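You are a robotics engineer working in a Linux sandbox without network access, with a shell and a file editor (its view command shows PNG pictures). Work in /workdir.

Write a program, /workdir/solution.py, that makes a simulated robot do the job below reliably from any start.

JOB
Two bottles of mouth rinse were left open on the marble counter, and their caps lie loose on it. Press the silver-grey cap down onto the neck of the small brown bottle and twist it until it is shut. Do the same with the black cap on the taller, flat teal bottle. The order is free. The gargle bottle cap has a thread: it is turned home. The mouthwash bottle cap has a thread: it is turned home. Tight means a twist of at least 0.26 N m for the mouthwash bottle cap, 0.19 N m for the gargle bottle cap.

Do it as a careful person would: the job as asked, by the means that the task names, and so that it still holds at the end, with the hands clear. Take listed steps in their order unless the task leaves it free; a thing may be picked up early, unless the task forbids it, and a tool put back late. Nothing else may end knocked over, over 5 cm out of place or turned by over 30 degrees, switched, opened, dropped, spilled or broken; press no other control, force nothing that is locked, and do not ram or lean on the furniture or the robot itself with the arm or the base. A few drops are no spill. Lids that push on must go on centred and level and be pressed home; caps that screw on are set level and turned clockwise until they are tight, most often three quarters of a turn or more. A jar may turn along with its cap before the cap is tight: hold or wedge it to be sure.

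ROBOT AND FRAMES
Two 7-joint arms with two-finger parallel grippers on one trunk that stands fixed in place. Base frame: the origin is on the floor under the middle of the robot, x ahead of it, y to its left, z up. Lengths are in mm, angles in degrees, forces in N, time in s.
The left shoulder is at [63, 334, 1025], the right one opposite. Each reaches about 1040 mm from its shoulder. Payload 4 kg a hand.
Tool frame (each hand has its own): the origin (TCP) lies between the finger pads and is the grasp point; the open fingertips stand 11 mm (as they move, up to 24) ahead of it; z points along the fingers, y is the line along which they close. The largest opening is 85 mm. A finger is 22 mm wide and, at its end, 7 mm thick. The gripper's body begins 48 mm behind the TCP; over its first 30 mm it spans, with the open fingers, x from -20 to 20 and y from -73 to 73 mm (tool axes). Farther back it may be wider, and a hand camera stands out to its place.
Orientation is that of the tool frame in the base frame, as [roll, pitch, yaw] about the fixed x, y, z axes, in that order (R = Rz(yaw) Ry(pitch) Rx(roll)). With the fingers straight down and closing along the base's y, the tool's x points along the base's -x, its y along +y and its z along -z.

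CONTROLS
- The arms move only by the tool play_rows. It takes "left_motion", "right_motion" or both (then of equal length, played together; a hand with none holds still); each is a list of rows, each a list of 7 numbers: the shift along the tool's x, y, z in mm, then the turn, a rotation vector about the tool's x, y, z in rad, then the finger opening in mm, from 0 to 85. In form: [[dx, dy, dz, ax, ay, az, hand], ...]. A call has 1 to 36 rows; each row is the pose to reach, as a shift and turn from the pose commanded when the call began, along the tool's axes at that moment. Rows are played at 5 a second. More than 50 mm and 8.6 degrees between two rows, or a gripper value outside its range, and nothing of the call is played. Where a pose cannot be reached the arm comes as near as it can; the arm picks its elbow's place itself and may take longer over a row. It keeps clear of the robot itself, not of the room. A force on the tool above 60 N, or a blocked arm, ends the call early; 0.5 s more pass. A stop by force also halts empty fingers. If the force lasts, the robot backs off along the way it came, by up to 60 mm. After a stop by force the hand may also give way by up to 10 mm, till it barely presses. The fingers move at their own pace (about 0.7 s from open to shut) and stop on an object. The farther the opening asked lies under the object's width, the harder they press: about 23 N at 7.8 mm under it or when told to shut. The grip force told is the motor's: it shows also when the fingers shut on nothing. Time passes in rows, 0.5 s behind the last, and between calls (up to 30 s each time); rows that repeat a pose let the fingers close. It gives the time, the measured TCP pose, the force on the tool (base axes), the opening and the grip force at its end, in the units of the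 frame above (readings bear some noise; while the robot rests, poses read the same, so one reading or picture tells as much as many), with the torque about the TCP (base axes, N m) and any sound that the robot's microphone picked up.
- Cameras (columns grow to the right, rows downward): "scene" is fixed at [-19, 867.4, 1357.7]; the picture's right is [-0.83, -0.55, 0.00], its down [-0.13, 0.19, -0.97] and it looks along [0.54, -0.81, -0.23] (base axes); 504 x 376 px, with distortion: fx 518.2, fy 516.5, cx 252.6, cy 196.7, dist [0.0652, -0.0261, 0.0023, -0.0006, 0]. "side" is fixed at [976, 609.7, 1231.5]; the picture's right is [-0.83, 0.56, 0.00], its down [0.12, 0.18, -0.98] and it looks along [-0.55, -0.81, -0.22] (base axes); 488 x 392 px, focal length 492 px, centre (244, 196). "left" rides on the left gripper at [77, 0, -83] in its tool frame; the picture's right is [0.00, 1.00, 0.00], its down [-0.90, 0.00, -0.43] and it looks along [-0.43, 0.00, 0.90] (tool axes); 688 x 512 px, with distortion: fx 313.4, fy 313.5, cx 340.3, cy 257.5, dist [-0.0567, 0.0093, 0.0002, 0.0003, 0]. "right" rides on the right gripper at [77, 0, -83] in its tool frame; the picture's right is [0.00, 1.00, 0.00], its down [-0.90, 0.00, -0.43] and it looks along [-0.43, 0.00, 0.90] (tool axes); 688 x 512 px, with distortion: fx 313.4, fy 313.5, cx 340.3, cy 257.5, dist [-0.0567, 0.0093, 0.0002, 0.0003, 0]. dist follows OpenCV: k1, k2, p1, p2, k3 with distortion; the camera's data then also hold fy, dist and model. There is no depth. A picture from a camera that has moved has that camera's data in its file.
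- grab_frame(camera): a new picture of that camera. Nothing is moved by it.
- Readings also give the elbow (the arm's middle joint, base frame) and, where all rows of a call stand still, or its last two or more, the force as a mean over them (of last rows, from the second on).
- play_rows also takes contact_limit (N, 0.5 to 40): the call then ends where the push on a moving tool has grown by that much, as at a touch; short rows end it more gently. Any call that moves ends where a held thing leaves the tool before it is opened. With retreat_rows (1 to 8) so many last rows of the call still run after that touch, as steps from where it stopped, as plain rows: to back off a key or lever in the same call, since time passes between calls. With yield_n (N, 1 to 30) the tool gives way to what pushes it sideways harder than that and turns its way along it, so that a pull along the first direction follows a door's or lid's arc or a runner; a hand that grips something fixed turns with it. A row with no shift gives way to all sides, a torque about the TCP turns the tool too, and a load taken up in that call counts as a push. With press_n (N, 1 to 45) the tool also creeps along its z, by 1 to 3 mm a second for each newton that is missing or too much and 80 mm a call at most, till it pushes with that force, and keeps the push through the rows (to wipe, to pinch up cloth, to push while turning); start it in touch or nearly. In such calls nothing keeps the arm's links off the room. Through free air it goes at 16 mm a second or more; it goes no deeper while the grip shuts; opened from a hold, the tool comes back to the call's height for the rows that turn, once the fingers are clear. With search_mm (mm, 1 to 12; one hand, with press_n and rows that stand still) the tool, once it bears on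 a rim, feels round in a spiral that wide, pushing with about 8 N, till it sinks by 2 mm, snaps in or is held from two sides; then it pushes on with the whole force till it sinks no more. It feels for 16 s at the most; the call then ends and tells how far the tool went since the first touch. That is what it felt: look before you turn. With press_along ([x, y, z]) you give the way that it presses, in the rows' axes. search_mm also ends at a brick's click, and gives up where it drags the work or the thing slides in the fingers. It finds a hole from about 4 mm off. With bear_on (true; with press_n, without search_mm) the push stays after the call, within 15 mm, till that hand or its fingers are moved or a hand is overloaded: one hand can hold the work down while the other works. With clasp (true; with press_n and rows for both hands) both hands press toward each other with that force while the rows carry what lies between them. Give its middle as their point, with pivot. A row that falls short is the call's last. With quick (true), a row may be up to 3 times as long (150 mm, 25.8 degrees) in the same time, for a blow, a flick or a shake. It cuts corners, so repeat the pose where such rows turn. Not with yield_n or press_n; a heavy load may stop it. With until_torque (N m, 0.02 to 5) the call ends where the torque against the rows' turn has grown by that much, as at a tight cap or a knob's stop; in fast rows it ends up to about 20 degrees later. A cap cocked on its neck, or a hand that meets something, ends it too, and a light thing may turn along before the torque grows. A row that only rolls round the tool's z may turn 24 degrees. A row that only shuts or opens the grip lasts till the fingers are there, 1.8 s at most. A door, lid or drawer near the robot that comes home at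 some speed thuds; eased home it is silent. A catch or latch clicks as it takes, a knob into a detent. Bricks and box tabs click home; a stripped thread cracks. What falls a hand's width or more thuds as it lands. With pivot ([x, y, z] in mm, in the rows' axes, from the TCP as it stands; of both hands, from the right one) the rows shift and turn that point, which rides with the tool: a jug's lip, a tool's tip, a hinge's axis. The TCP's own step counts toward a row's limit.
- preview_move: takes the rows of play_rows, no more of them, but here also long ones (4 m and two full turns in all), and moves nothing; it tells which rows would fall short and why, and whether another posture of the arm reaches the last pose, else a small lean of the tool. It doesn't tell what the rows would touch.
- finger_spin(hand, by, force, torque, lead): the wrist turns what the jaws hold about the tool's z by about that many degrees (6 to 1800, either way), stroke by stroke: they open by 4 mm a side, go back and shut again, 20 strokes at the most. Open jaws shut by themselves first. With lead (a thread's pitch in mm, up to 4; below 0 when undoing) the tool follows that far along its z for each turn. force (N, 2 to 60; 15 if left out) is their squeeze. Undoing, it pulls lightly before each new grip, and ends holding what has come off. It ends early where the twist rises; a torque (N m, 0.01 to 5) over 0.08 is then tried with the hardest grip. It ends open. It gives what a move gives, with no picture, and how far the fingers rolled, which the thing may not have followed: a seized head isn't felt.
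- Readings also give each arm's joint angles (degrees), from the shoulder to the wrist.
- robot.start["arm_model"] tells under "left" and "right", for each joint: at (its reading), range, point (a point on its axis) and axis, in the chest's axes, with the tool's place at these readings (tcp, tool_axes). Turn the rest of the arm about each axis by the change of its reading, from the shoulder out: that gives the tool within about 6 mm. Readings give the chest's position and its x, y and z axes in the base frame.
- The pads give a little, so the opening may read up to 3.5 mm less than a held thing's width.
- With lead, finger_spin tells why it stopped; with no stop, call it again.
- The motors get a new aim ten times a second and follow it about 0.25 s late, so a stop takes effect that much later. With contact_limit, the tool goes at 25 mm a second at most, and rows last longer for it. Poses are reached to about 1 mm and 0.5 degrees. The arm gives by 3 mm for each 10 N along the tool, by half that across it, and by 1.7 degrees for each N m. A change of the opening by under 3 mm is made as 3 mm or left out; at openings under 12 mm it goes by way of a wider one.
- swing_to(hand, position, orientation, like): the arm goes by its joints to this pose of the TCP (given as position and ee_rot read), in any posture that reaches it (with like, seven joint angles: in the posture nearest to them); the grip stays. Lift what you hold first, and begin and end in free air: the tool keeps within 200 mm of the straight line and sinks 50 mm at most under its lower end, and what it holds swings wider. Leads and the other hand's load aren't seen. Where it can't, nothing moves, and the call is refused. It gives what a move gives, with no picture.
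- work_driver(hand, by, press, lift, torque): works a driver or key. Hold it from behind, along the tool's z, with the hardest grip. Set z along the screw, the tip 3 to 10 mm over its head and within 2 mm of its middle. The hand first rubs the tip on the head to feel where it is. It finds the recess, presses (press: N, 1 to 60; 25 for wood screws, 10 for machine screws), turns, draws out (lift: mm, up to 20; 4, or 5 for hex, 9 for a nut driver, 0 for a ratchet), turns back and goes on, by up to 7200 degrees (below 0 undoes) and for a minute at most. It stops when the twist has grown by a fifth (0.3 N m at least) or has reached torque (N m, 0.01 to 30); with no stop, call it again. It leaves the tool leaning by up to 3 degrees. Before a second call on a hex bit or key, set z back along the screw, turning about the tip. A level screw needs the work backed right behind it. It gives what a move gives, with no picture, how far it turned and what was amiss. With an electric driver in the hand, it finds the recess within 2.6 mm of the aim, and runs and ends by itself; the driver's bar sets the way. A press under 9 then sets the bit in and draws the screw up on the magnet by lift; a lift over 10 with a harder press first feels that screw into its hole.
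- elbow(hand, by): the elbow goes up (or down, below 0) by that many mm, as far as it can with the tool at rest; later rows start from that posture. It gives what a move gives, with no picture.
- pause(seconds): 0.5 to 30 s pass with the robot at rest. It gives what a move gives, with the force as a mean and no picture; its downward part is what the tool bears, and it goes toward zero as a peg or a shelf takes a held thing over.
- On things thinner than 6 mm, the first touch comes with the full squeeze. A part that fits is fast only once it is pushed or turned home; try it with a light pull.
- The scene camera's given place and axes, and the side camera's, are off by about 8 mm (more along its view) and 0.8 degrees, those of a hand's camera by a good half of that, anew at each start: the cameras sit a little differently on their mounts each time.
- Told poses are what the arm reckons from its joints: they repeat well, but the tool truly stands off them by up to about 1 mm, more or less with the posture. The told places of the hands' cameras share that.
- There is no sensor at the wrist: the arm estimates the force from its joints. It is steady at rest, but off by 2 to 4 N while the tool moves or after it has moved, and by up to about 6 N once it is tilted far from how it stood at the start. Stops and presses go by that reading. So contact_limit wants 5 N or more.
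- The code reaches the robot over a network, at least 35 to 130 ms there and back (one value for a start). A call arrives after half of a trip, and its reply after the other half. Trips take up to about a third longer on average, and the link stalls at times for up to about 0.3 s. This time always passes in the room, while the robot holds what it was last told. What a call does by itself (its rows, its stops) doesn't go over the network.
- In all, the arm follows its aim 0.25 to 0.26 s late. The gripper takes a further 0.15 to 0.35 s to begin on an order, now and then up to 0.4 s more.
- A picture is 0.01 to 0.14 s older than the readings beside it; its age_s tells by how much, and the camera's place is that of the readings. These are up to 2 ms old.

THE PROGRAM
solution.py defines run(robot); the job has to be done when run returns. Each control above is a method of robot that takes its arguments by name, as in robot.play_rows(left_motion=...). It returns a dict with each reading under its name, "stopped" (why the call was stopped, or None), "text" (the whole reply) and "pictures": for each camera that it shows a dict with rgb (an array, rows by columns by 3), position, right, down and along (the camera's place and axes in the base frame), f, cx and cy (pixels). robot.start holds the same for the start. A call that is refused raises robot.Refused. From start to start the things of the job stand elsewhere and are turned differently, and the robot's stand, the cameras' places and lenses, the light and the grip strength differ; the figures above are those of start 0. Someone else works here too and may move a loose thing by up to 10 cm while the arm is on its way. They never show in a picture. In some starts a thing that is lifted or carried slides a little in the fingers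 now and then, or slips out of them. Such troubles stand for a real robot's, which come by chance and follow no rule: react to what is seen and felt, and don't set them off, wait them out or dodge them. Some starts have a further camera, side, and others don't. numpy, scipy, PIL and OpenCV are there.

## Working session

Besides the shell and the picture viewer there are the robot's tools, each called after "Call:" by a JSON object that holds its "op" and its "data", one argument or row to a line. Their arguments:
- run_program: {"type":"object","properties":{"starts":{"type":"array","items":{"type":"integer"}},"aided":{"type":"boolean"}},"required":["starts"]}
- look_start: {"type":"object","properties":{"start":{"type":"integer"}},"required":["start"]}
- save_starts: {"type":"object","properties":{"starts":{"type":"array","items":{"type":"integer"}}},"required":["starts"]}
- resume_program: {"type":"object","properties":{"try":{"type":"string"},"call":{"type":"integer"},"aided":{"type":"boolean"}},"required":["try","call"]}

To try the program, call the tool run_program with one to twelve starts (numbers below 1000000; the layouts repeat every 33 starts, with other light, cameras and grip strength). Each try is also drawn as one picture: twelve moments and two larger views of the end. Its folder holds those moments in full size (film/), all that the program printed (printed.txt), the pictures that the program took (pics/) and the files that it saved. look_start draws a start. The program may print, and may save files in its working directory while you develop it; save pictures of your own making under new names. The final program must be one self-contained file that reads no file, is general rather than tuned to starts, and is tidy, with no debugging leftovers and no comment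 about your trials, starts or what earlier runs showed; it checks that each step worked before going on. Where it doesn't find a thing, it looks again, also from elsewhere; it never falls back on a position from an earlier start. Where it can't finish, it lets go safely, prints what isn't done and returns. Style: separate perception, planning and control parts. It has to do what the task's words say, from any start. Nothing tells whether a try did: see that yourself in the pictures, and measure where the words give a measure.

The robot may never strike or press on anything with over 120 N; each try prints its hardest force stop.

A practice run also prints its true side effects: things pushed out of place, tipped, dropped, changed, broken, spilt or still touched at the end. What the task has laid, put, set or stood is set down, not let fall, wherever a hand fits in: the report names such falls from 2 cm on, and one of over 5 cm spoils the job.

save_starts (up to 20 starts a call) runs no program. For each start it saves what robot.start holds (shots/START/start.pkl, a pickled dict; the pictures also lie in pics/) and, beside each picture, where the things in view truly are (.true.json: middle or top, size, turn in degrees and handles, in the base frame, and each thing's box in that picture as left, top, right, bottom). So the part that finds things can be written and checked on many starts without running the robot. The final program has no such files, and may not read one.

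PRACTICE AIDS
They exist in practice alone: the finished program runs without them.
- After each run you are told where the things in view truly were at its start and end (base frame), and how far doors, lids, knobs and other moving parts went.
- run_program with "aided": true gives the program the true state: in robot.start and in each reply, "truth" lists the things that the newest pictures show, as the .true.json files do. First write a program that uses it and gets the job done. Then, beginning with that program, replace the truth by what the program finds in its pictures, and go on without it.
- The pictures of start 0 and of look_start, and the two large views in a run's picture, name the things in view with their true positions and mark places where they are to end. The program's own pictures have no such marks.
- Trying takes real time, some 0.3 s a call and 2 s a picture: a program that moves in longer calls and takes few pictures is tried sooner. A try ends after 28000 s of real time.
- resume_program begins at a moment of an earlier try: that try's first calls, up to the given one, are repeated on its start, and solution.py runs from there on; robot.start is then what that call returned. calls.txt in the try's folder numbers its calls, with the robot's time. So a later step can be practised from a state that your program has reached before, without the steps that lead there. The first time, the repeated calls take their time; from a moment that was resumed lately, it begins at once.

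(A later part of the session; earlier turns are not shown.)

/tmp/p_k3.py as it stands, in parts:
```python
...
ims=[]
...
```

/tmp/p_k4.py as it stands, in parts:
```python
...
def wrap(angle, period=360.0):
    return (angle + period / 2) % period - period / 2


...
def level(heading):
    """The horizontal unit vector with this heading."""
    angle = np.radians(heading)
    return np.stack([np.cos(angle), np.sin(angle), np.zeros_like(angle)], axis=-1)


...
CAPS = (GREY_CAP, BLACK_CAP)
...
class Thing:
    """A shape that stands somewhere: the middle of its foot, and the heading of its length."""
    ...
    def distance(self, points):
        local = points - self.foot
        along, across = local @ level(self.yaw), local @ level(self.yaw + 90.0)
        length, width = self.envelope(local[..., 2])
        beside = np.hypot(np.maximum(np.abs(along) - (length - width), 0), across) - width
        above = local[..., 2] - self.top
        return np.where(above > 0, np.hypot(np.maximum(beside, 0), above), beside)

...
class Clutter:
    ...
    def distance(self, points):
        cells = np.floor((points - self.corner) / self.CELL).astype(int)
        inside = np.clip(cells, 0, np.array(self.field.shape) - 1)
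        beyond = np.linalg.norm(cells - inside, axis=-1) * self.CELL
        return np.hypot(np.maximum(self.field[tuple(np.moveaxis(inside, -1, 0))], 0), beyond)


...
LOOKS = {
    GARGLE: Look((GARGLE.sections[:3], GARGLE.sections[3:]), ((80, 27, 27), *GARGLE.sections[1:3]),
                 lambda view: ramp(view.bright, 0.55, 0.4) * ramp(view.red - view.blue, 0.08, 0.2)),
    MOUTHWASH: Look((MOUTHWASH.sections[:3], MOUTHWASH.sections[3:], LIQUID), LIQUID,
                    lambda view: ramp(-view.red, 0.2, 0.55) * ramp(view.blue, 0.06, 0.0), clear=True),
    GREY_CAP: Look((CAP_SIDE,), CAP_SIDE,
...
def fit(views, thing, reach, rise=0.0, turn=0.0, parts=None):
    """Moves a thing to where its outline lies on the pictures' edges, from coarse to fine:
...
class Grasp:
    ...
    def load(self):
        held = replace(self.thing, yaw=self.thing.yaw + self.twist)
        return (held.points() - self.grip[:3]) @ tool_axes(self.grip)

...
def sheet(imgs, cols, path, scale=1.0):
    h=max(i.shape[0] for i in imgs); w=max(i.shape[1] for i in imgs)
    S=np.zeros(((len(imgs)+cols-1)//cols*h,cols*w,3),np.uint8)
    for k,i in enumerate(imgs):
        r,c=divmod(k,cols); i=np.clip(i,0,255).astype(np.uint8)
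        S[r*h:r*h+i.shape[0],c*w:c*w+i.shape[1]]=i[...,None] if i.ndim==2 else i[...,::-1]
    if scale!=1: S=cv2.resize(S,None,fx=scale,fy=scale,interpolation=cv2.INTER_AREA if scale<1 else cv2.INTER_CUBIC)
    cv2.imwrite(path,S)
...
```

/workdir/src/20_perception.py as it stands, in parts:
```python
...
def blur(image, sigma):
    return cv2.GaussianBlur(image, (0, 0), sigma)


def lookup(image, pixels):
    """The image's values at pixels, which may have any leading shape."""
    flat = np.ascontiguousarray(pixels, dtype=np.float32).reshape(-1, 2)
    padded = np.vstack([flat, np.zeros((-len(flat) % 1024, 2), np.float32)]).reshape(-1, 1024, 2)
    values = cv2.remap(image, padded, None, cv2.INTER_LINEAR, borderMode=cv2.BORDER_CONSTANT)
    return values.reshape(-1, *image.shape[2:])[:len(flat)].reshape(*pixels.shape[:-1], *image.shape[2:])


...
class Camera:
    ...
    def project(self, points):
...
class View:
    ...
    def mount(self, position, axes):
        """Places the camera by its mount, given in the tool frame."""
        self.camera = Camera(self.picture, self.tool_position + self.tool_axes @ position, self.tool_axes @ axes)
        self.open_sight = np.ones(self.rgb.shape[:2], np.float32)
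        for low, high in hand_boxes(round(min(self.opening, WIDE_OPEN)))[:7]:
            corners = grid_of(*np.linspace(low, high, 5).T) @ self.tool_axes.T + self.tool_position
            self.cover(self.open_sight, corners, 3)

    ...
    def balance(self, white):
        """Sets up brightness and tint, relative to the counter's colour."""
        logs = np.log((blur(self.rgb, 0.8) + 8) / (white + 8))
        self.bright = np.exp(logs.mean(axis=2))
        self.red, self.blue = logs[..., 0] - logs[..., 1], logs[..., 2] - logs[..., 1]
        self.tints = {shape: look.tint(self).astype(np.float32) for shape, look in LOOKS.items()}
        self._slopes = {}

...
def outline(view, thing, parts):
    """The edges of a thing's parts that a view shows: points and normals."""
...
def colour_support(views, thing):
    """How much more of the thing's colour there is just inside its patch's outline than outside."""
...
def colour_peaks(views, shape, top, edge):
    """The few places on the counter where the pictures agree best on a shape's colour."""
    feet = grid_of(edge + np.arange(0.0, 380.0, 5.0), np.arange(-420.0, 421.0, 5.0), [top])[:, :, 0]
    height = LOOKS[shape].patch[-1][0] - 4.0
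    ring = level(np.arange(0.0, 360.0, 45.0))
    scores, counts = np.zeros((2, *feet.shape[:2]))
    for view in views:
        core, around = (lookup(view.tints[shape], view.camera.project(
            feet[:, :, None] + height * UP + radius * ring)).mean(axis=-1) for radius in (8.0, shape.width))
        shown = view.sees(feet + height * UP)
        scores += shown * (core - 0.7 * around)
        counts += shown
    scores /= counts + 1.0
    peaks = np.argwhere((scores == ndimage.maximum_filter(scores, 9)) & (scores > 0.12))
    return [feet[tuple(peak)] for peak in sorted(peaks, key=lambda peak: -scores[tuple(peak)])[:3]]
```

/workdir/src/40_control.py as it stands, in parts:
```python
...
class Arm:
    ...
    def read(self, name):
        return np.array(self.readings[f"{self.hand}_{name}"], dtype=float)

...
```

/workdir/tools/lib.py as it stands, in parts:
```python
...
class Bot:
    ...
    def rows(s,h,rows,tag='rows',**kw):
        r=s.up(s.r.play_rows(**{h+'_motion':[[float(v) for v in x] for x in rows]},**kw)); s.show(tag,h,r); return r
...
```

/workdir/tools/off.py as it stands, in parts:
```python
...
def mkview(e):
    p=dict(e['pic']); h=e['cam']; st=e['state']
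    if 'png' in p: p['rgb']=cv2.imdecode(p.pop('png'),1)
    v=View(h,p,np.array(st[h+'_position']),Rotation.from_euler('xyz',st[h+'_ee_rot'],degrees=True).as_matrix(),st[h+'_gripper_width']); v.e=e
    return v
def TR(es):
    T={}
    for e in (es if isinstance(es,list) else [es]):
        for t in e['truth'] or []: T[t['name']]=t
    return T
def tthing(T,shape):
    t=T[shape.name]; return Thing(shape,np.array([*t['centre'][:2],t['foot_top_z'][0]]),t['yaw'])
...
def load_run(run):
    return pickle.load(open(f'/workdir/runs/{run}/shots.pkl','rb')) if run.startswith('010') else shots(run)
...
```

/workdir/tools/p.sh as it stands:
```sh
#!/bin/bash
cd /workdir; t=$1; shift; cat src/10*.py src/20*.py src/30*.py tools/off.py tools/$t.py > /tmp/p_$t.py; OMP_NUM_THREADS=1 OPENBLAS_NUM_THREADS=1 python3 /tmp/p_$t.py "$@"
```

```bash
cd /workdir && python3 - <<'EOF'
s=open('src/20_perception.py').read()
s=s.replace("np.zeros((-len(flat) % 1024, 2), np.float32)","np.zeros((1024 - len(flat) % 1024, 2), np.float32)")
s=s.replace("    scores /= counts + 1.0\n","    scores = blur(scores / (counts + 1.0), 1.0)\n")
open('src/20_perception.py','w').write(s)
EOF
tools/p.sh k4 | cut -c1-150
```

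```text
start2 gar   0.8s [ 1.5  0.  -1.1] 0 e0.52 c0.38
start2 mou   3.1s [ 0.8 -0.5 -1.1] -2 e0.56 c0.65
start2 gar C 0.9s [ 0.5 -1.  -1.1] 0 e0.35 c0.74 | [  -8.8 -340.8   -1.1] 0 e0.55 c0.25 | [ 302.  -294.2   -1.1] 0 e0.21 c0.21
start2 mou C 0.8s [ 1.2 -0.8 -1.1] 0 e0.57 c0.78 | [157.  -94.5  -1.1] 0 e0.30 c0.16 | [204.8 -94.   -1.1] 0 e0.26 c0.14
start5 gar   0.7s [ 1.2  0.8 -1.4] 0 e0.54 c0.43 | [ -54.5 -330.5   -1.4] 0 e0.18 c0.01
start5 mou   1.8s [-0.8  0.  -1.4] -0 e0.53 c0.68
start5 gar C 0.7s [ 0.8  2.  -1.4] 0 e0.35 c0.82 | [ 292.  -278.    -1.4] 0 e0.23 c0.28 | [ -11.  -338.    -1.4] 0 e0.55 c0.36
start5 mou C 0.6s [-1.   1.8 -1.4] 0 e0.57 c0.85 | [261.  -94.8  -1.4] 0 e0.21 c0.10 | [ 301.5 -270.    -1.4] 0 e0.22 c0.26
start16 gar   1.7s [ 0.  -0.5  0.5] 0 e0.52 c0.48 | [ -48.5 -272.5    0.5] 0 e0.21 c0.02 | [ -25.  -204.     0.5] 0 e0.25 c-0.00
start16 mou   2.4s [0.  0.  0.5] 1 e0.53 c0.54
start16 gar C 1.5s [ 0.  -1.2  0.5] 0 e0.35 c0.66 | [  -9.2 -339.8    0.5] 0 e0.54 c0.15 | [210.   72.2   0.5] 0 e0.20 c0.15
start16 mou C 0.6s [0.8 0.2 0.5] 0 e0.56 c0.82 | [172.8 -88.2   0.5] 0 e0.25 c0.19 | [282.2 -96.2   0.5] 0 e0.27 c0.09
start18 gar   0.7s [-0.2  0.  -0.9] 0 e0.53 c0.42
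start18 mou   3.7s [-0.5  0.2 -0.9] -1 e0.53 c0.71
start18 gar C 1.1s [-0.2  0.  -0.9] 0 e0.37 c0.77 | [  38.2 -570.2   -0.9] 0 e0.18 c0.31 | [ -10.2 -339.2   -0.9] 0 e0.56 c0.28
start18 mou C 1.2s [-0.2  1.  -0.9] 0 e0.58 c0.89 | [ 310.8 -270.8   -0.9] 0 e0.22 c0.22 | [143.8 253.8  -0.9] 0 e0.26 c0.12
start1 gar   1.2s [0.5 0.  0. ] 0 e0.51 c0.40 | [ -46.8 -236.5    0. ] 0 e0.19 c0.02
start1 mou   3.1s [0.5 0.2 0. ] 0 e0.54 c0.69
start1 gar C 0.9s [ 0.2 -1.   0. ] 0 e0.35 c0.79 | [  -8.8 -339.8    0. ] 0 e0.55 c0.30 | [233.2  65.5   0. ] 0 e0.23 c0.11
start1 mou C 1.1s [1.2 0.2 0. ] 0 e0.57 c0.84 | [156.8 -94.2   0. ] 0 e0.29 c0.12 | [285.2 -95.    0. ] 0 e0.28 c0.11
start0 gar   1.7s [ 0.8 -0.2 -0.7] 0 e0.51 c0.47 | [ -37.8 -229.    -0.7] 0 e0.21 c0.02 | [ -25.8 -283.2   -0.7] 0 e0.22 c0.07
start0 mou   2.7s [ 0.5  0.2 -0.7] 1 e0.53 c0.56
start0 gar C 0.7s [ 0.2 -0.5 -0.7] 0 e0.35 c0.79 | [  -9.  -339.8   -0.7] 0 e0.55 c0.25 | [203.8 -27.2  -0.7] 0 e0.22 c0.17
start0 mou C 0.7s [ 1.   0.2 -0.7] 0 e0.57 c0.89 | [229.5 -93.5  -0.7] 0 e0.22 c0.14 | [159.  -93.5  -0.7] 0 e0.27 c0.14
start3 gar   0.9s [ 0.  -0.5 -0.1] 0 e0.54 c0.47
start3 mou   1.8s [-0.8 -0.2 -0.1] 0 e0.52 c0.66
start3 gar C 0.6s [-0.2 -1.2 -0.1] 0 e0.35 c0.76 | [  -9.5 -340.2   -0.1] 0 e0.56 c0.30 | [ 109.5 -204.    -0.1] 0 e0.30 c0.21
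start3 mou C 0.6s [ 0.5 -0.2 -0.1] 0 e0.59 c0.91 | [153.5 -92.5  -0.1] 0 e0.28 c0.15 | [288.  -95.5  -0.1] 0 e0.30 c0.21
start4 gar   0.7s [ 0.5  0.5 -0.3] 0 e0.52 c0.44 | [ -69.5 -229.    -0.3] 0 e0.18 c0.01
start4 mou   1.8s [ 0.   0.5 -0.3] 0 e0.53 c0.73
start4 gar C 0.6s [ 0.8  0.  -0.3] 0 e0.35 c0.74 | [  -9.2 -339.2   -0.3] 0 e0.55 c0.21 | [234.2  67.8  -0.3] 0 e0.23 c0.13
start4 mou C 0.6s [ 0.8  0.8 -0.3] 0 e0.58 c0.87 | [183.2 -92.5  -0.3] 0 e0.26 c0.12 | [253.  -92.2  -0.3] 0 e0.25 c0.15
start6 gar   0.9s [ 0.2 -0.8  3.1] 0 e0.53 c0.45 | [ -94.  -213.     3.1] 0 e0.18 c0.02 | [-124.2 -279.5    3.1] 0 e0.18 c0.02
start6 mou   1.8s [0.2 0.5 3.1] 0 e0.52 c0.64
start6 gar C 0.6s [ 1.5 -1.8  3.1] 0 e0.36 c0.76 | [  -8.2 -339.     3.1] 0 e0.56 c0.32 | [231.2  69.    3.1] 0 e0.22 c0.14
start6 mou C 0.6s [1.8 1.  3.1] 0 e0.58 c0.86 | [192.2 -96.    3.1] 0 e0.22 c0.00 | [ 58.2 -92.5   3.1] 0 e0.40 c0.23
start7 gar   0.9s [ 1.  -1.   1.6] 0 e0.53 c0.52 | [ -55.2 -327.2    1.6] 0 e0.20 c0.03 | [-103.5 -332.2    1.6] 0 e0.18 c0.02
start7 mou   1.9s [ 0.2 -0.5  1.6] 0 e0.53 c0.64
start7 gar C 0.7s [ 1.5 -1.8  1.6] 0 e0.36 c0.71 | [  -8.8 -339.5    1.6] 0 e0.55 c0.18 | [233.5  64.2   1.6] 0 e0.24 c0.13
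start7 mou C 0.7s [1.2 0.5 1.6] 0 e0.58 c0.85 | [ 57.8 -92.5   1.6] 0 e0.40 c0.22 | [220.2 -95.5   1.6] 0 e0.20 c0.14
start8 gar   0.6s [ 0.2 -0.2 -0.4] 0 e0.52 c0.41 | [ -47.2 -223.8   -0.4] 0 e0.28 c0.01
start8 mou   1.4s [ 0.2 -0.2 -0.4] 0 e0.55 c0.57
start8 gar C 0.7s [ 0.2 -0.8 -0.4] 0 e0.36 c0.77 | [  -9.2 -340.    -0.4] 0 e0.56 c0.39 | [233.5  68.8  -0.4] 0 e0.23 c0.15
start8 mou C 0.6s [ 0.8  0.2 -0.4] 0 e0.57 c0.83 | [186.5 -93.   -0.4] 0 e0.28 c0.12 | [267.8 -94.   -0.4] 0 e0.26 c0.13
start9 gar   1.0s [ 1.  -1.5 -1.1] 0 e0.53 c0.48 | [ -80.2 -232.    -1.1] 0 e0.25 c0.02
start9 mou   1.5s [ 1.  -1.5 -1.1] -1 e0.54 c0.67
start9 gar C 0.5s [ 0.8 -2.2 -1.1] 0 e0.34 c0.70 | [235.   66.5  -1.1] 0 e0.23 c0.12 | [  -8.8 -342.2   -1.1] 0 e0.54 c-0.01
start9 mou C 0.8s [ 1.2 -2.  -1.1] 0 e0.58 c0.87 | [188.8 -95.2  -1.1] 0 e0.27 c0.14 | [239.2 -94.   -1.1] 0 e0.23 c0.16
```

```bash
cd /workdir && cat >> tools/off.py <<'EOF'
FULL=['011_start1']+[f'012_start{s}' for s in (3,4,6,7,8,9)]
def aims(S):
    """(index, shape, stage) of the aim pictures"""
    out=[]; i=0
    while i<len(S):
        if S[i]['tag'].endswith('aim'):
            j=i
            while j+1<len(S) and S[j+1]['tag']==S[i]['tag'] and S[j+1]['cam']==S[i]['cam']: j+=1
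            T=TR(S[max(0,j-12):j+1]); p=np.array(S[j]['state'][S[j]['cam']+'_position'])
            sh=min([s for s in LOOKS if s.name in T],key=lambda s:tthing(T,s).distance(p))
            if j-i==3 or 'take' not in S[i]['tag']: out+=[(k,sh,k-i if 'take' in S[i]['tag'] else 4) for k in range(i,j+1)]
            i=j
        i+=1
    return out
def ready(e,cal):
    v=mkview(e); v.mount(*cal[0][v.hand]); v.balance(cal[3][v.hand]); return v
def draw(v,th,col,parts=None,im=None):
    im=v.rgb.copy() if im is None else im
    for p in v.camera.project(outline(v,th,parts or LOOKS[th.shape].parts)[0]): cv2.circle(im,tuple(np.round(p).astype(int)),1,col,-1)
    return im
EOF
cat > tools/k5.py <<'EOF'
C=pickle.load(open('/tmp/cal.pkl','rb')); rng=np.random.default_rng(0); rows=[]
for run in sys.argv[1:] or FULL:
    S=load_run(run); cal=C[run]
    for i,sh,stage in aims(S):
        v=ready(S[i],cal); T=TR(S[i])
        if sh.name not in T: print(run,i,'not in view'); continue
        tt=tthing(T,sh); res=[]
        for d in (2,14,50):
            g=Thing(sh,np.array([*tt.foot[:2],cal[1]])+d*level(rng.uniform(0,360)),tt.yaw+rng.uniform(-5,5))
            th,sc=fit([v],g,20,rise=4 if stage else 0,turn=10); res.append([*(th.foot-tt.foot),wrap(th.yaw-tt.yaw,180) if sh.is_flat else 0,sc,colour_support([v],th)])
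        rows.append((run,i,sh,stage,np.array(res)))
pickle.dump([(a,b,c.name,d,e) for a,b,c,d,e in rows],open('/tmp/k5.pkl','wb'))
for sh in LOOKS:
    for st in range(5):
        R=np.array([r[4] for r in rows if r[2]==sh and r[3]==st])
        if not len(R): continue
        a=R[:,:2].reshape(-1,6); far=R[:,2]; wrong=np.hypot(far[:,0],far[:,1])>6
        print(sh.name[:3],'C' if sh in CAPS else ' ',st,len(R),'max|d|',np.abs(a[:,:4]).max(0).round(1),'mean z %.1f'%a[:,2].mean(),'e',a[:,4].min().round(2),'c',a[:,5].min().round(2),np.median(a[:,5]).round(2),'wrong: e,c max',far[wrong,4:].max(0) if wrong.any() else '')
for r in rows:
    if np.abs(r[4][:2,:3]).max()>3: print(r[0],r[1],r[2].name,r[3],r[4][0],r[4][1])
EOF
time tools/p.sh k5 | cut -c1-170
```

```text
gar   0 7 max|d| [4.4 1.5 3.1 0. ] mean z 0.4 e 0.46 c 0.23 0.31 wrong: e,c max [0.39 0.19]
gar   1 7 max|d| [12.2  6.3  8.   0. ] mean z -5.2 e 0.53 c 0.59 0.71 wrong: e,c max [0.53 0.76]
gar   2 7 max|d| [14.2  6.6  9.9  0. ] mean z -4.0 e 0.48 c 0.58 0.69 wrong: e,c max [0.43 0.38]
gar   3 7 max|d| [6.5 4.9 6.8 0. ] mean z -2.0 e 0.4 c 0.56 0.66 wrong: e,c max [0.44 0.44]
gar   4 6 max|d| [2.3 3.1 2.1 0. ] mean z -0.9 e 0.54 c 0.61 0.66 wrong: e,c max [0.44 0.3 ]
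mou   0 12 max|d| [13.   5.4  3.1  5. ] mean z 0.7 e 0.5 c 0.46 0.61 wrong: e,c max [0.46 0.29]
mou   1 12 max|d| [3.4 8.  8.1 3.1] mean z -0.3 e 0.47 c 0.55 0.75 wrong: e,c max [0.51 0.59]
mou   2 12 max|d| [5.3 7.1 7.4 4.4] mean z -0.2 e 0.45 c 0.54 0.75 wrong: e,c max [0.37 0.28]
mou   3 12 max|d| [11.4  7.7 12.1  5.6] mean z -2.1 e 0.39 c 0.55 0.63 wrong: e,c max [0.39 0.28]
mou   4 7 max|d| [10.3  6.2  9.4  5.5] mean z -0.6 e 0.41 c 0.61 0.71 wrong: e,c max [0.38 0.43]
gar C 0 7 max|d| [5.  3.5 3.1 0. ] mean z 0.4 e 0.3 c 0.34 0.5 wrong: e,c max [0.3  0.31]
gar C 1 7 max|d| [4.7 2.4 4.9 0. ] mean z -1.3 e 0.38 c 0.26 0.4 wrong: e,c max [0.44 0.39]
gar C 2 7 max|d| [2.6 3.2 6.6 0. ] mean z -3.2 e 0.4 c 0.3 0.45 wrong: e,c max [0.31 0.32]
gar C 3 7 max|d| [3.1 3.4 5.3 0. ] mean z -2.7 e 0.4 c 0.16 0.47 wrong: e,c max [0.3  0.07]
mou C 0 8 max|d| [1.3 2.  3.1 0. ] mean z 0.3 e 0.53 c 0.47 0.55 wrong: e,c max [0.24 0.17]
mou C 1 8 max|d| [2.5 2.2 6.1 0. ] mean z -4.6 e 0.59 c 0.45 0.67 wrong: e,c max [0.4 0.6]
mou C 2 8 max|d| [2.6 2.4 5.1 0. ] mean z -3.7 e 0.6 c 0.42 0.71 wrong: e,c max [0.46 0.8 ]
mou C 3 8 max|d| [1.9 2.5 4.4 0. ] mean z -3.0 e 0.62 c 0.44 0.72 wrong: e,c max [0.5  0.84]
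011_start1 7 gargle bottle 1 [11.18 -2.49 -2.72  0.    0.56  0.59] [10.77 -2.54 -2.72  0.    0.56  0.61]
011_start1 8 gargle bottle 2 [ 8.5  -1.81 -1.97  0.    0.54  0.67] [ 8.22 -1.89 -1.97  0.    0.54  0.68]
011_start1 9 gargle bottle 3 [ 4.14 -0.85 -0.97  0.    0.5   0.78] [ 3.78 -0.77 -0.72  0.    0.5   0.77]
011_start1 12 gargle bottle cap 1 [-1.75 -2.35 -4.47  0.    0.45  0.42] [-1.5  -1.99 -3.97  0.    0.45  0.42]
011_start1 31 mouthwash bottle 3 [ 3.37  0.4  -1.97  1.42  0.41  0.62] [ 3.23  0.5  -1.97  1.55  0.41  0.62]
011_start1 34 mouthwash bottle cap 1 [-0.85  1.37 -3.47  0.    0.66  0.68] [-0.82  1.27 -3.22  0.    0.66  0.67]
011_start1 35 mouthwash bottle cap 2 [-0.97  1.27 -3.47  0.    0.68  0.72] [-0.63  1.17 -2.97  0.    0.68  0.73]
012_start3 7 gargle bottle 1 [12.14  4.11 -6.89  0.    0.55  0.69] [11.83  3.93 -6.64  0.    0.55  0.69]
012_start3 8 gargle bottle 2 [ 6.44  2.75 -4.39  0.    0.5   0.71] [ 7.71  1.53 -2.89  0.    0.56  0.64]
012_start3 9 gargle bottle 3 [ 4.1   0.75 -2.14  0.    0.54  0.66] [ 4.13  0.72 -2.14  0.    0.54  0.66]
012_start3 16 gargle bottle cap 1 [-1.52 -1.86 -3.64  0.    0.43  0.53] [-1.35 -1.66 -3.14  0.    0.43  0.53]
012_start3 38 mouthwash bottle 1 [ 1.13 -3.44 -2.39  1.77  0.54  0.63] [ 0.49 -1.76 -1.64  3.09  0.54  0.62]
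012_start3 39 mouthwash bottle 2 [ 0.75 -2.36 -1.39  1.76  0.51  0.61] [ 1.5  -3.57 -1.89  1.09  0.51  0.63]
012_start3 40 mouthwash bottle 3 [ 2.47 -6.11 -2.64 -2.89  0.47  0.67] [ 1.68 -3.14 -2.14  1.45  0.47  0.65]
012_start3 44 mouthwash bottle 4 [ 1.21 -2.37 -1.64  1.62  0.5   0.65] [ 0.34  1.57  4.86 -1.92  0.49  0.61]
012_start3 47 mouthwash bottle cap 1 [ 0.42  2.22 -6.14  0.    0.67  0.84] [ 0.53  2.23 -6.14  0.    0.67  0.84]
012_start3 48 mouthwash bottle cap 2 [ 0.27  2.21 -4.89  0.    0.69  0.82] [ 0.41  2.42 -5.14  0.    0.69  0.83]
012_start3 49 mouthwash bottle cap 3 [ 0.48  2.48 -4.39  0.    0.66  0.72] [ 0.31  2.43 -4.39  0.    0.66  0.72]
012_start4 15 gargle bottle 1 [12.13  5.54 -8.    0.    0.53  0.76] [12.17  5.64 -8.    0.    0.53  0.76]
012_start4 16 gargle bottle 2 [11.15  6.57 -6.5   0.    0.48  0.74] [10.94  6.44 -6.25  0.    0.48  0.73]
012_start4 17 gargle bottle 3 [ 6.54  4.89 -6.75  0.    0.4   0.75] [ 2.51  1.48 -1.25  0.    0.52  0.7 ]
012_start4 24 gargle bottle cap 1 [-1.43 -1.42 -3.75  0.    0.39  0.39] [-1.85 -1.54 -4.5   0.    0.38  0.39]
012_start4 25 gargle bottle cap 2 [-1.37 -1.16 -3.25  0.    0.44  0.45] [-1.16 -0.92 -2.75  0.    0.44  0.44]
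012_start4 26 gargle bottle cap 3 [-1.5  -1.58 -3.25  0.    0.47  0.46] [-1.44 -1.48 -3.    0.    0.47  0.46]
012_start4 45 mouthwash bottle cap 1 [-2.05  0.77 -4.25  0.    0.65  0.62] [-2.03  0.9  -4.5   0.    0.65  0.62]
012_start4 46 mouthwash bottle cap 2 [-2.57  1.   -4.25  0.    0.67  0.66] [-2.25  0.98 -3.75  0.    0.67  0.66]
012_start4 47 mouthwash bottle cap 3 [-1.89  0.84 -3.    0.    0.69  0.67] [-1.86  0.72 -2.75  0.    0.69  0.67]
012_start4 60 mouthwash bottle 3 [ 4.34 -3.46 -2.5  -1.67  0.47  0.8 ] [ 9.06 -7.25 -8.75 -4.39  0.46  0.8 ]
012_start4 64 mouthwash bottle 4 [ 2.29 -3.65 -1.75  1.13  0.46  0.75] [ 2.5  -3.76 -1.75  1.01  0.46  0.75]
012_start4 67 mouthwash bottle cap 1 [-2.52  1.61 -6.    0.    0.65  0.65] [-1.37  1.24 -4.5   0.    0.65  0.67]
012_start4 68 mouthwash bottle cap 2 [-1.66  1.86 -4.    0.    0.67  0.68] [-1.43  1.74 -3.75  0.    0.67  0.68]
012_start4 69 mouthwash bottle cap 3 [-1.37  1.56 -3.25  0.    0.69  0.69] [-1.21  1.43 -3.    0.    0.69  0.69]
012_start6 6 gargle bottle 0 [ 4.24 -0.19  3.14  0.    0.46  0.53] [ 4.41 -0.21  3.14  0.    0.46  0.53]
012_start6 7 gargle bottle 1 [ 6.84 -1.21 -1.86  0.    0.57  0.72] [ 9.54 -1.76 -2.36  0.    0.58  0.7 ]
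012_start6 8 gargle bottle 2 [10.18 -3.27 -2.86  0.    0.53  0.68] [ 9.92 -3.2  -2.86  0.    0.53  0.69]
012_start6 9 gargle bottle 3 [ 3.31 -0.74 -0.86  0.    0.51  0.59] [ 3.52 -0.93 -0.86  0.    0.51  0.59]
012_start6 15 gargle bottle cap 0 [-4.25 -3.46  3.14  0.    0.31  0.58] [-4.42 -3.39  3.14  0.    0.31  0.58]
012_start6 16 gargle bottle cap 1 [ 4.72 -0.51  4.89  0.    0.41  0.3 ] [ 4.08 -0.74  3.89  0.    0.41  0.3 ]
012_start6 37 mouthwash bottle 0 [-0.96 -0.96  3.14  3.08  0.52  0.48] [-0.8  -1.06  3.14  3.13  0.52  0.48]
012_start6 38 mouthwash bottle 1 [ 0.73 -2.75 -0.61  1.37  0.55  0.6 ] [ 2.74 -7.96 -2.86 -2.03  0.54  0.55]
012_start6 39 mouthwash bottle 2 [ 1.66 -7.13 -2.11 -1.95  0.51  0.54] [ 1.56 -6.94 -2.11 -2.09  0.51  0.54]
012_start6 40 mouthwash bottle 3 [ 2.43 -5.98 -2.11 -1.14  0.48  0.61] [ 2.02 -5.62 -1.86 -1.33  0.48  0.6 ]
012_start6 50 mouthwash bottle 0 [-0.26  1.04  3.14  0.37  0.55  0.61] [-0.28  0.97  3.14  0.38  0.55  0.61]
012_start6 51 mouthwash bottle 1 [ 3.03  0.15 -0.36  1.27  0.53  0.79] [ 2.91 -0.04 -0.36  0.7   0.53  0.79]
012_start6 52 mouthwash bottle 2 [ 4.81 -0.01 -0.86 -1.4   0.48  0.75] [ 4.55 -0.09 -0.86 -1.75  0.48  0.75]
012_start6 53 mouthwash bottle 3 [ 3.31 -0.88 -0.61 -2.15  0.42  0.65] [ 3.25 -0.92 -0.61 -2.8   0.42  0.65]
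012_start6 57 mouthwash bottle 4 [ 6.01 -0.02 -1.11 -3.05  0.43  0.67] [ 0.82  0.56  3.39 -2.55  0.41  0.68]
012_start6 59 mouthwash bottle cap 0 [ 1.29 -0.64  3.14  0.    0.53  0.56] [ 1.3  -0.57  3.14  0.    0.53  0.56]
012_start6 60 mouthwash bottle cap 1 [-1.48  1.56 -4.61  0.    0.64  0.71] [-1.14  1.42 -4.11  0.    0.64  0.72]
012_start6 61 mouthwash bottle cap 2 [-1.66  1.72 -3.61  0.    0.65  0.75] [-1.11  1.54 -2.86  0.    0.65  0.76]
012_start6 80 mouthwash bottle 0 [13.   -3.08  3.14 -0.84  0.5   0.58] [12.88 -3.05  3.14 -0.75  0.5   0.58]
012_start6 81 mouthwash bottle 1 [-2.18  0.32  8.14  1.73  0.47  0.63] [-2.44  0.13  8.14  0.98  0.47  0.63]
012_start6 82 mouthwash bottle 2 [-1.78 -0.22  7.39  1.27  0.45  0.57] [-1.79 -0.18  7.39  1.05  0.45  0.57]
012_start6 83 mouthwash bottle 3 [-7.87  1.78 12.14  0.87  0.49  0.56] [-7.72  1.67 11.89  0.92  0.49  0.55]
012_start7 15 gargle bottle 1 [10.45  6.12 -3.11  0.    0.58  0.67] [ 9.71  5.6  -2.11  0.    0.6   0.65]
012_start7 16 gargle bottle 2 [ 9.24  4.15 -3.11  0.    0.55  0.62] [ 5.49  3.27 -0.61  0.    0.58  0.64]
012_start7 23 gargle bottle cap 0 [-5.   -3.19  1.64  0.    0.3   0.58] [-4.81 -3.1   1.64  0.    0.3   0.59]
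012_start7 24 gargle bottle cap 1 [ 4.34 -0.46  4.39  0.    0.38  0.26] [ 4.5  -0.54  4.64  0.    0.38  0.26]
012_start7 25 gargle bottle cap 2 [-1.35 -1.87 -2.86  0.    0.41  0.31] [-1.5  -1.97 -3.11  0.    0.41  0.3 ]
012_start7 48 mouthwash bottle 3 [ 8.19 -3.36 -6.86  0.76  0.4   0.55] [ 7.82 -3.24 -6.61  1.16  0.4   0.55]
012_start7 52 mouthwash bottle 4 [ 2.84 -4.33 -1.86  1.73  0.42  0.67] [ 2.67 -4.31 -1.86  1.56  0.42  0.67]
012_start7 55 mouthwash bottle cap 1 [-1.03  0.77 -3.61  0.    0.65  0.75] [-1.24  0.8  -4.11  0.    0.65  0.75]
012_start8 15 gargle bottle 1 [11.75  6.08 -7.2   0.    0.58  0.71] [11.74  6.08 -7.2   0.    0.58  0.71]
012_start8 16 gargle bottle 2 [14.22  6.36 -9.95  0.    0.54  0.71] [ 9.26  4.94 -2.7   0.    0.58  0.58]
012_start8 24 gargle bottle cap 1 [1.53 0.92 1.3  0.   0.42 0.35] [-2.6  -1.46 -4.7   0.    0.4   0.41]
012_start8 25 gargle bottle cap 2 [-2.56 -1.63 -4.2   0.    0.41  0.43] [-2.24 -1.54 -3.7   0.    0.41  0.43]
012_start8 46 mouthwash bottle 2 [ 4.28  4.61 -3.2   2.44  0.49  0.58] [ 5.15  4.96 -4.2   1.2   0.48  0.6 ]
012_start8 47 mouthwash bottle 3 [ 3.15  2.88 -2.45  1.31  0.46  0.6 ] [ 6.81  5.65 -8.7   2.78  0.43  0.66]
012_start8 59 mouthwash bottle 1 [ 3.18 -0.39 -1.95 -0.63  0.54  0.75] [ 2.87 -0.2  -1.7  -0.9   0.54  0.75]
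012_start8 60 mouthwash bottle 2 [ 5.14  0.14 -1.7  -1.24  0.48  0.79] [ 5.34  0.28 -1.7   0.02  0.48  0.79]
012_start8 61 mouthwash bottle 3 [ 6.07  0.5  -2.2  -0.15  0.43  0.75] [ 5.92  0.49 -2.2  -0.71  0.43  0.75]
012_start8 65 mouthwash bottle 4 [ 4.35 -2.21 -1.7   2.98  0.44  0.75] [10.25 -6.16 -8.95  5.49  0.43  0.64]
012_start8 76 mouthwash bottle 1 [ 3.43 -0.79 -2.2  -1.33  0.54  0.75] [ 3.42 -0.59 -2.2  -1.08  0.54  0.75]
012_start8 78 mouthwash bottle 3 [10.22 -5.58 -8.2   4.83  0.42  0.7 ] [ 3.58 -1.23 -1.45  1.45  0.44  0.76]
012_start8 82 mouthwash bottle 4 [ 5.51 -1.24 -1.95  1.66  0.46  0.79] [ 4.87 -0.91 -1.7   2.2   0.46  0.8 ]
012_start8 85 mouthwash bottle cap 1 [-1.3  -1.82 -4.2   0.    0.59  0.45] [-1.25 -1.76 -3.95  0.    0.59  0.45]
012_start8 86 mouthwash bottle cap 2 [-1.22 -2.   -3.7   0.    0.6   0.42] [-1.35 -1.99 -3.7   0.    0.6   0.42]
012_start8 105 mouthwash bottle 0 [11.5  -5.35 -0.45 -2.81  0.54  0.52] [ 6.78 -3.44 -0.45 -1.36  0.53  0.57]
012_start8 106 mouthwash bottle 1 [ 3.31 -1.73  1.8  -0.53  0.5   0.74] [-2.21  0.68  7.05 -0.04  0.5   0.77]
012_start8 107 mouthwash bottle 2 [-1.92  0.65  7.3  -1.43  0.48  0.74] [-1.78  0.57  7.3  -1.36  0.48  0.75]
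012_start8 108 mouthwash bottle 3 [ 0.79  1.09 -7.45  5.62  0.39  0.58] [-4.59  1.53  8.8  -0.1   0.43  0.62]
012_start9 7 gargle bottle 1 [11.73  6.25 -7.31  0.    0.56  0.76] [11.83  6.31 -7.31  0.    0.56  0.76]
012_start9 8 gargle bottle 2 [ 9.14  4.75 -6.31  0.    0.51  0.78] [10.32  5.13 -3.81  0.    0.55  0.7 ]
012_start9 9 gargle bottle 3 [ 3.86  3.   -2.06  0.    0.53  0.75] [ 5.58  3.87 -6.56  0.    0.44  0.78]
012_start9 13 gargle bottle 4 [ 1.59  3.07 -2.06  0.    0.56  0.63] [ 1.23  2.56 -1.81  0.    0.57  0.64]
012_start9 16 gargle bottle cap 1 [-1.03 -2.25 -4.81  0.    0.42  0.56] [-0.89 -2.02 -4.31  0.    0.42  0.55]
012_start9 17 gargle bottle cap 2 [-0.57 -2.08 -3.81  0.    0.42  0.53] [-2.51 -3.16 -6.56  0.    0.4   0.54]
012_start9 18 gargle bottle cap 3 [-0.4  -1.44 -2.31  0.    0.45  0.51] [-3.07 -3.4  -5.31  0.    0.4   0.54]
012_start9 39 mouthwash bottle 3 [ 11.37  -7.7  -10.56  -2.99   0.45   0.62] [ 5.   -3.44 -1.81  0.26  0.45  0.74]
012_start9 43 mouthwash bottle 4 [ 4.51 -0.56 -1.81  0.82  0.45  0.83] [-6.58 -0.54  9.44  4.56  0.41  0.77]
012_start9 46 mouthwash bottle cap 1 [-1.68  0.02 -5.06  0.    0.65  0.64] [-1.69  0.05 -5.06  0.    0.65  0.64]
012_start9 47 mouthwash bottle cap 2 [-1.33 -0.07 -4.06  0.    0.67  0.7 ] [-1.38 -0.04 -4.06  0.    0.67  0.69]
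012_start9 48 mouthwash bottle cap 3 [-1.09 -0.26 -3.06  0.    0.68  0.72] [-1.24 -0.18 -3.31  0.    0.68  0.72]
real	2m18.682s
user	2m10.897s
sys	0m1.295s
```

```bash
cd /workdir && cat > tools/k6.py <<'EOF'
C=pickle.load(open('/tmp/cal.pkl','rb')); ims=[]
for a in sys.argv[1:]:
    run,i,n=a.split(':'); e=load_run(run)[int(i)]; v=ready(e,C[run]); sh=list(LOOKS)[int(n)]; tt=tthing(TR(e),sh)
    P=v.camera.project(np.vstack([outline(v,tt,(p,))[0] for p in LOOKS[sh].parts])); lo=np.maximum(P.min(0)-20,0).astype(int); hi=np.minimum(P.max(0)+20,(687,511)).astype(int)
    k=min(900/(hi-lo)[1],500/(hi-lo)[0]); im=cv2.resize(255*(v.rgb[lo[1]:hi[1],lo[0]:hi[0]]/255)**0.7,None,fx=k,fy=k,interpolation=cv2.INTER_CUBIC)
    for p in P: cv2.circle(im,tuple(np.round((p-lo+.5)*k-.5).astype(int)),1,(255,0,0),-1)
    ims.append(im)
sheet(ims,4,'/workdir/view/a.png')
EOF
tools/p.sh k6 012_start3:7:0 012_start3:9:0 012_start3:39:1 012_start3:44:1 012_start3:47:3 012_start3:49:3 012_start3:16:2 012_start6:40:1
```

```text
(no output)
```

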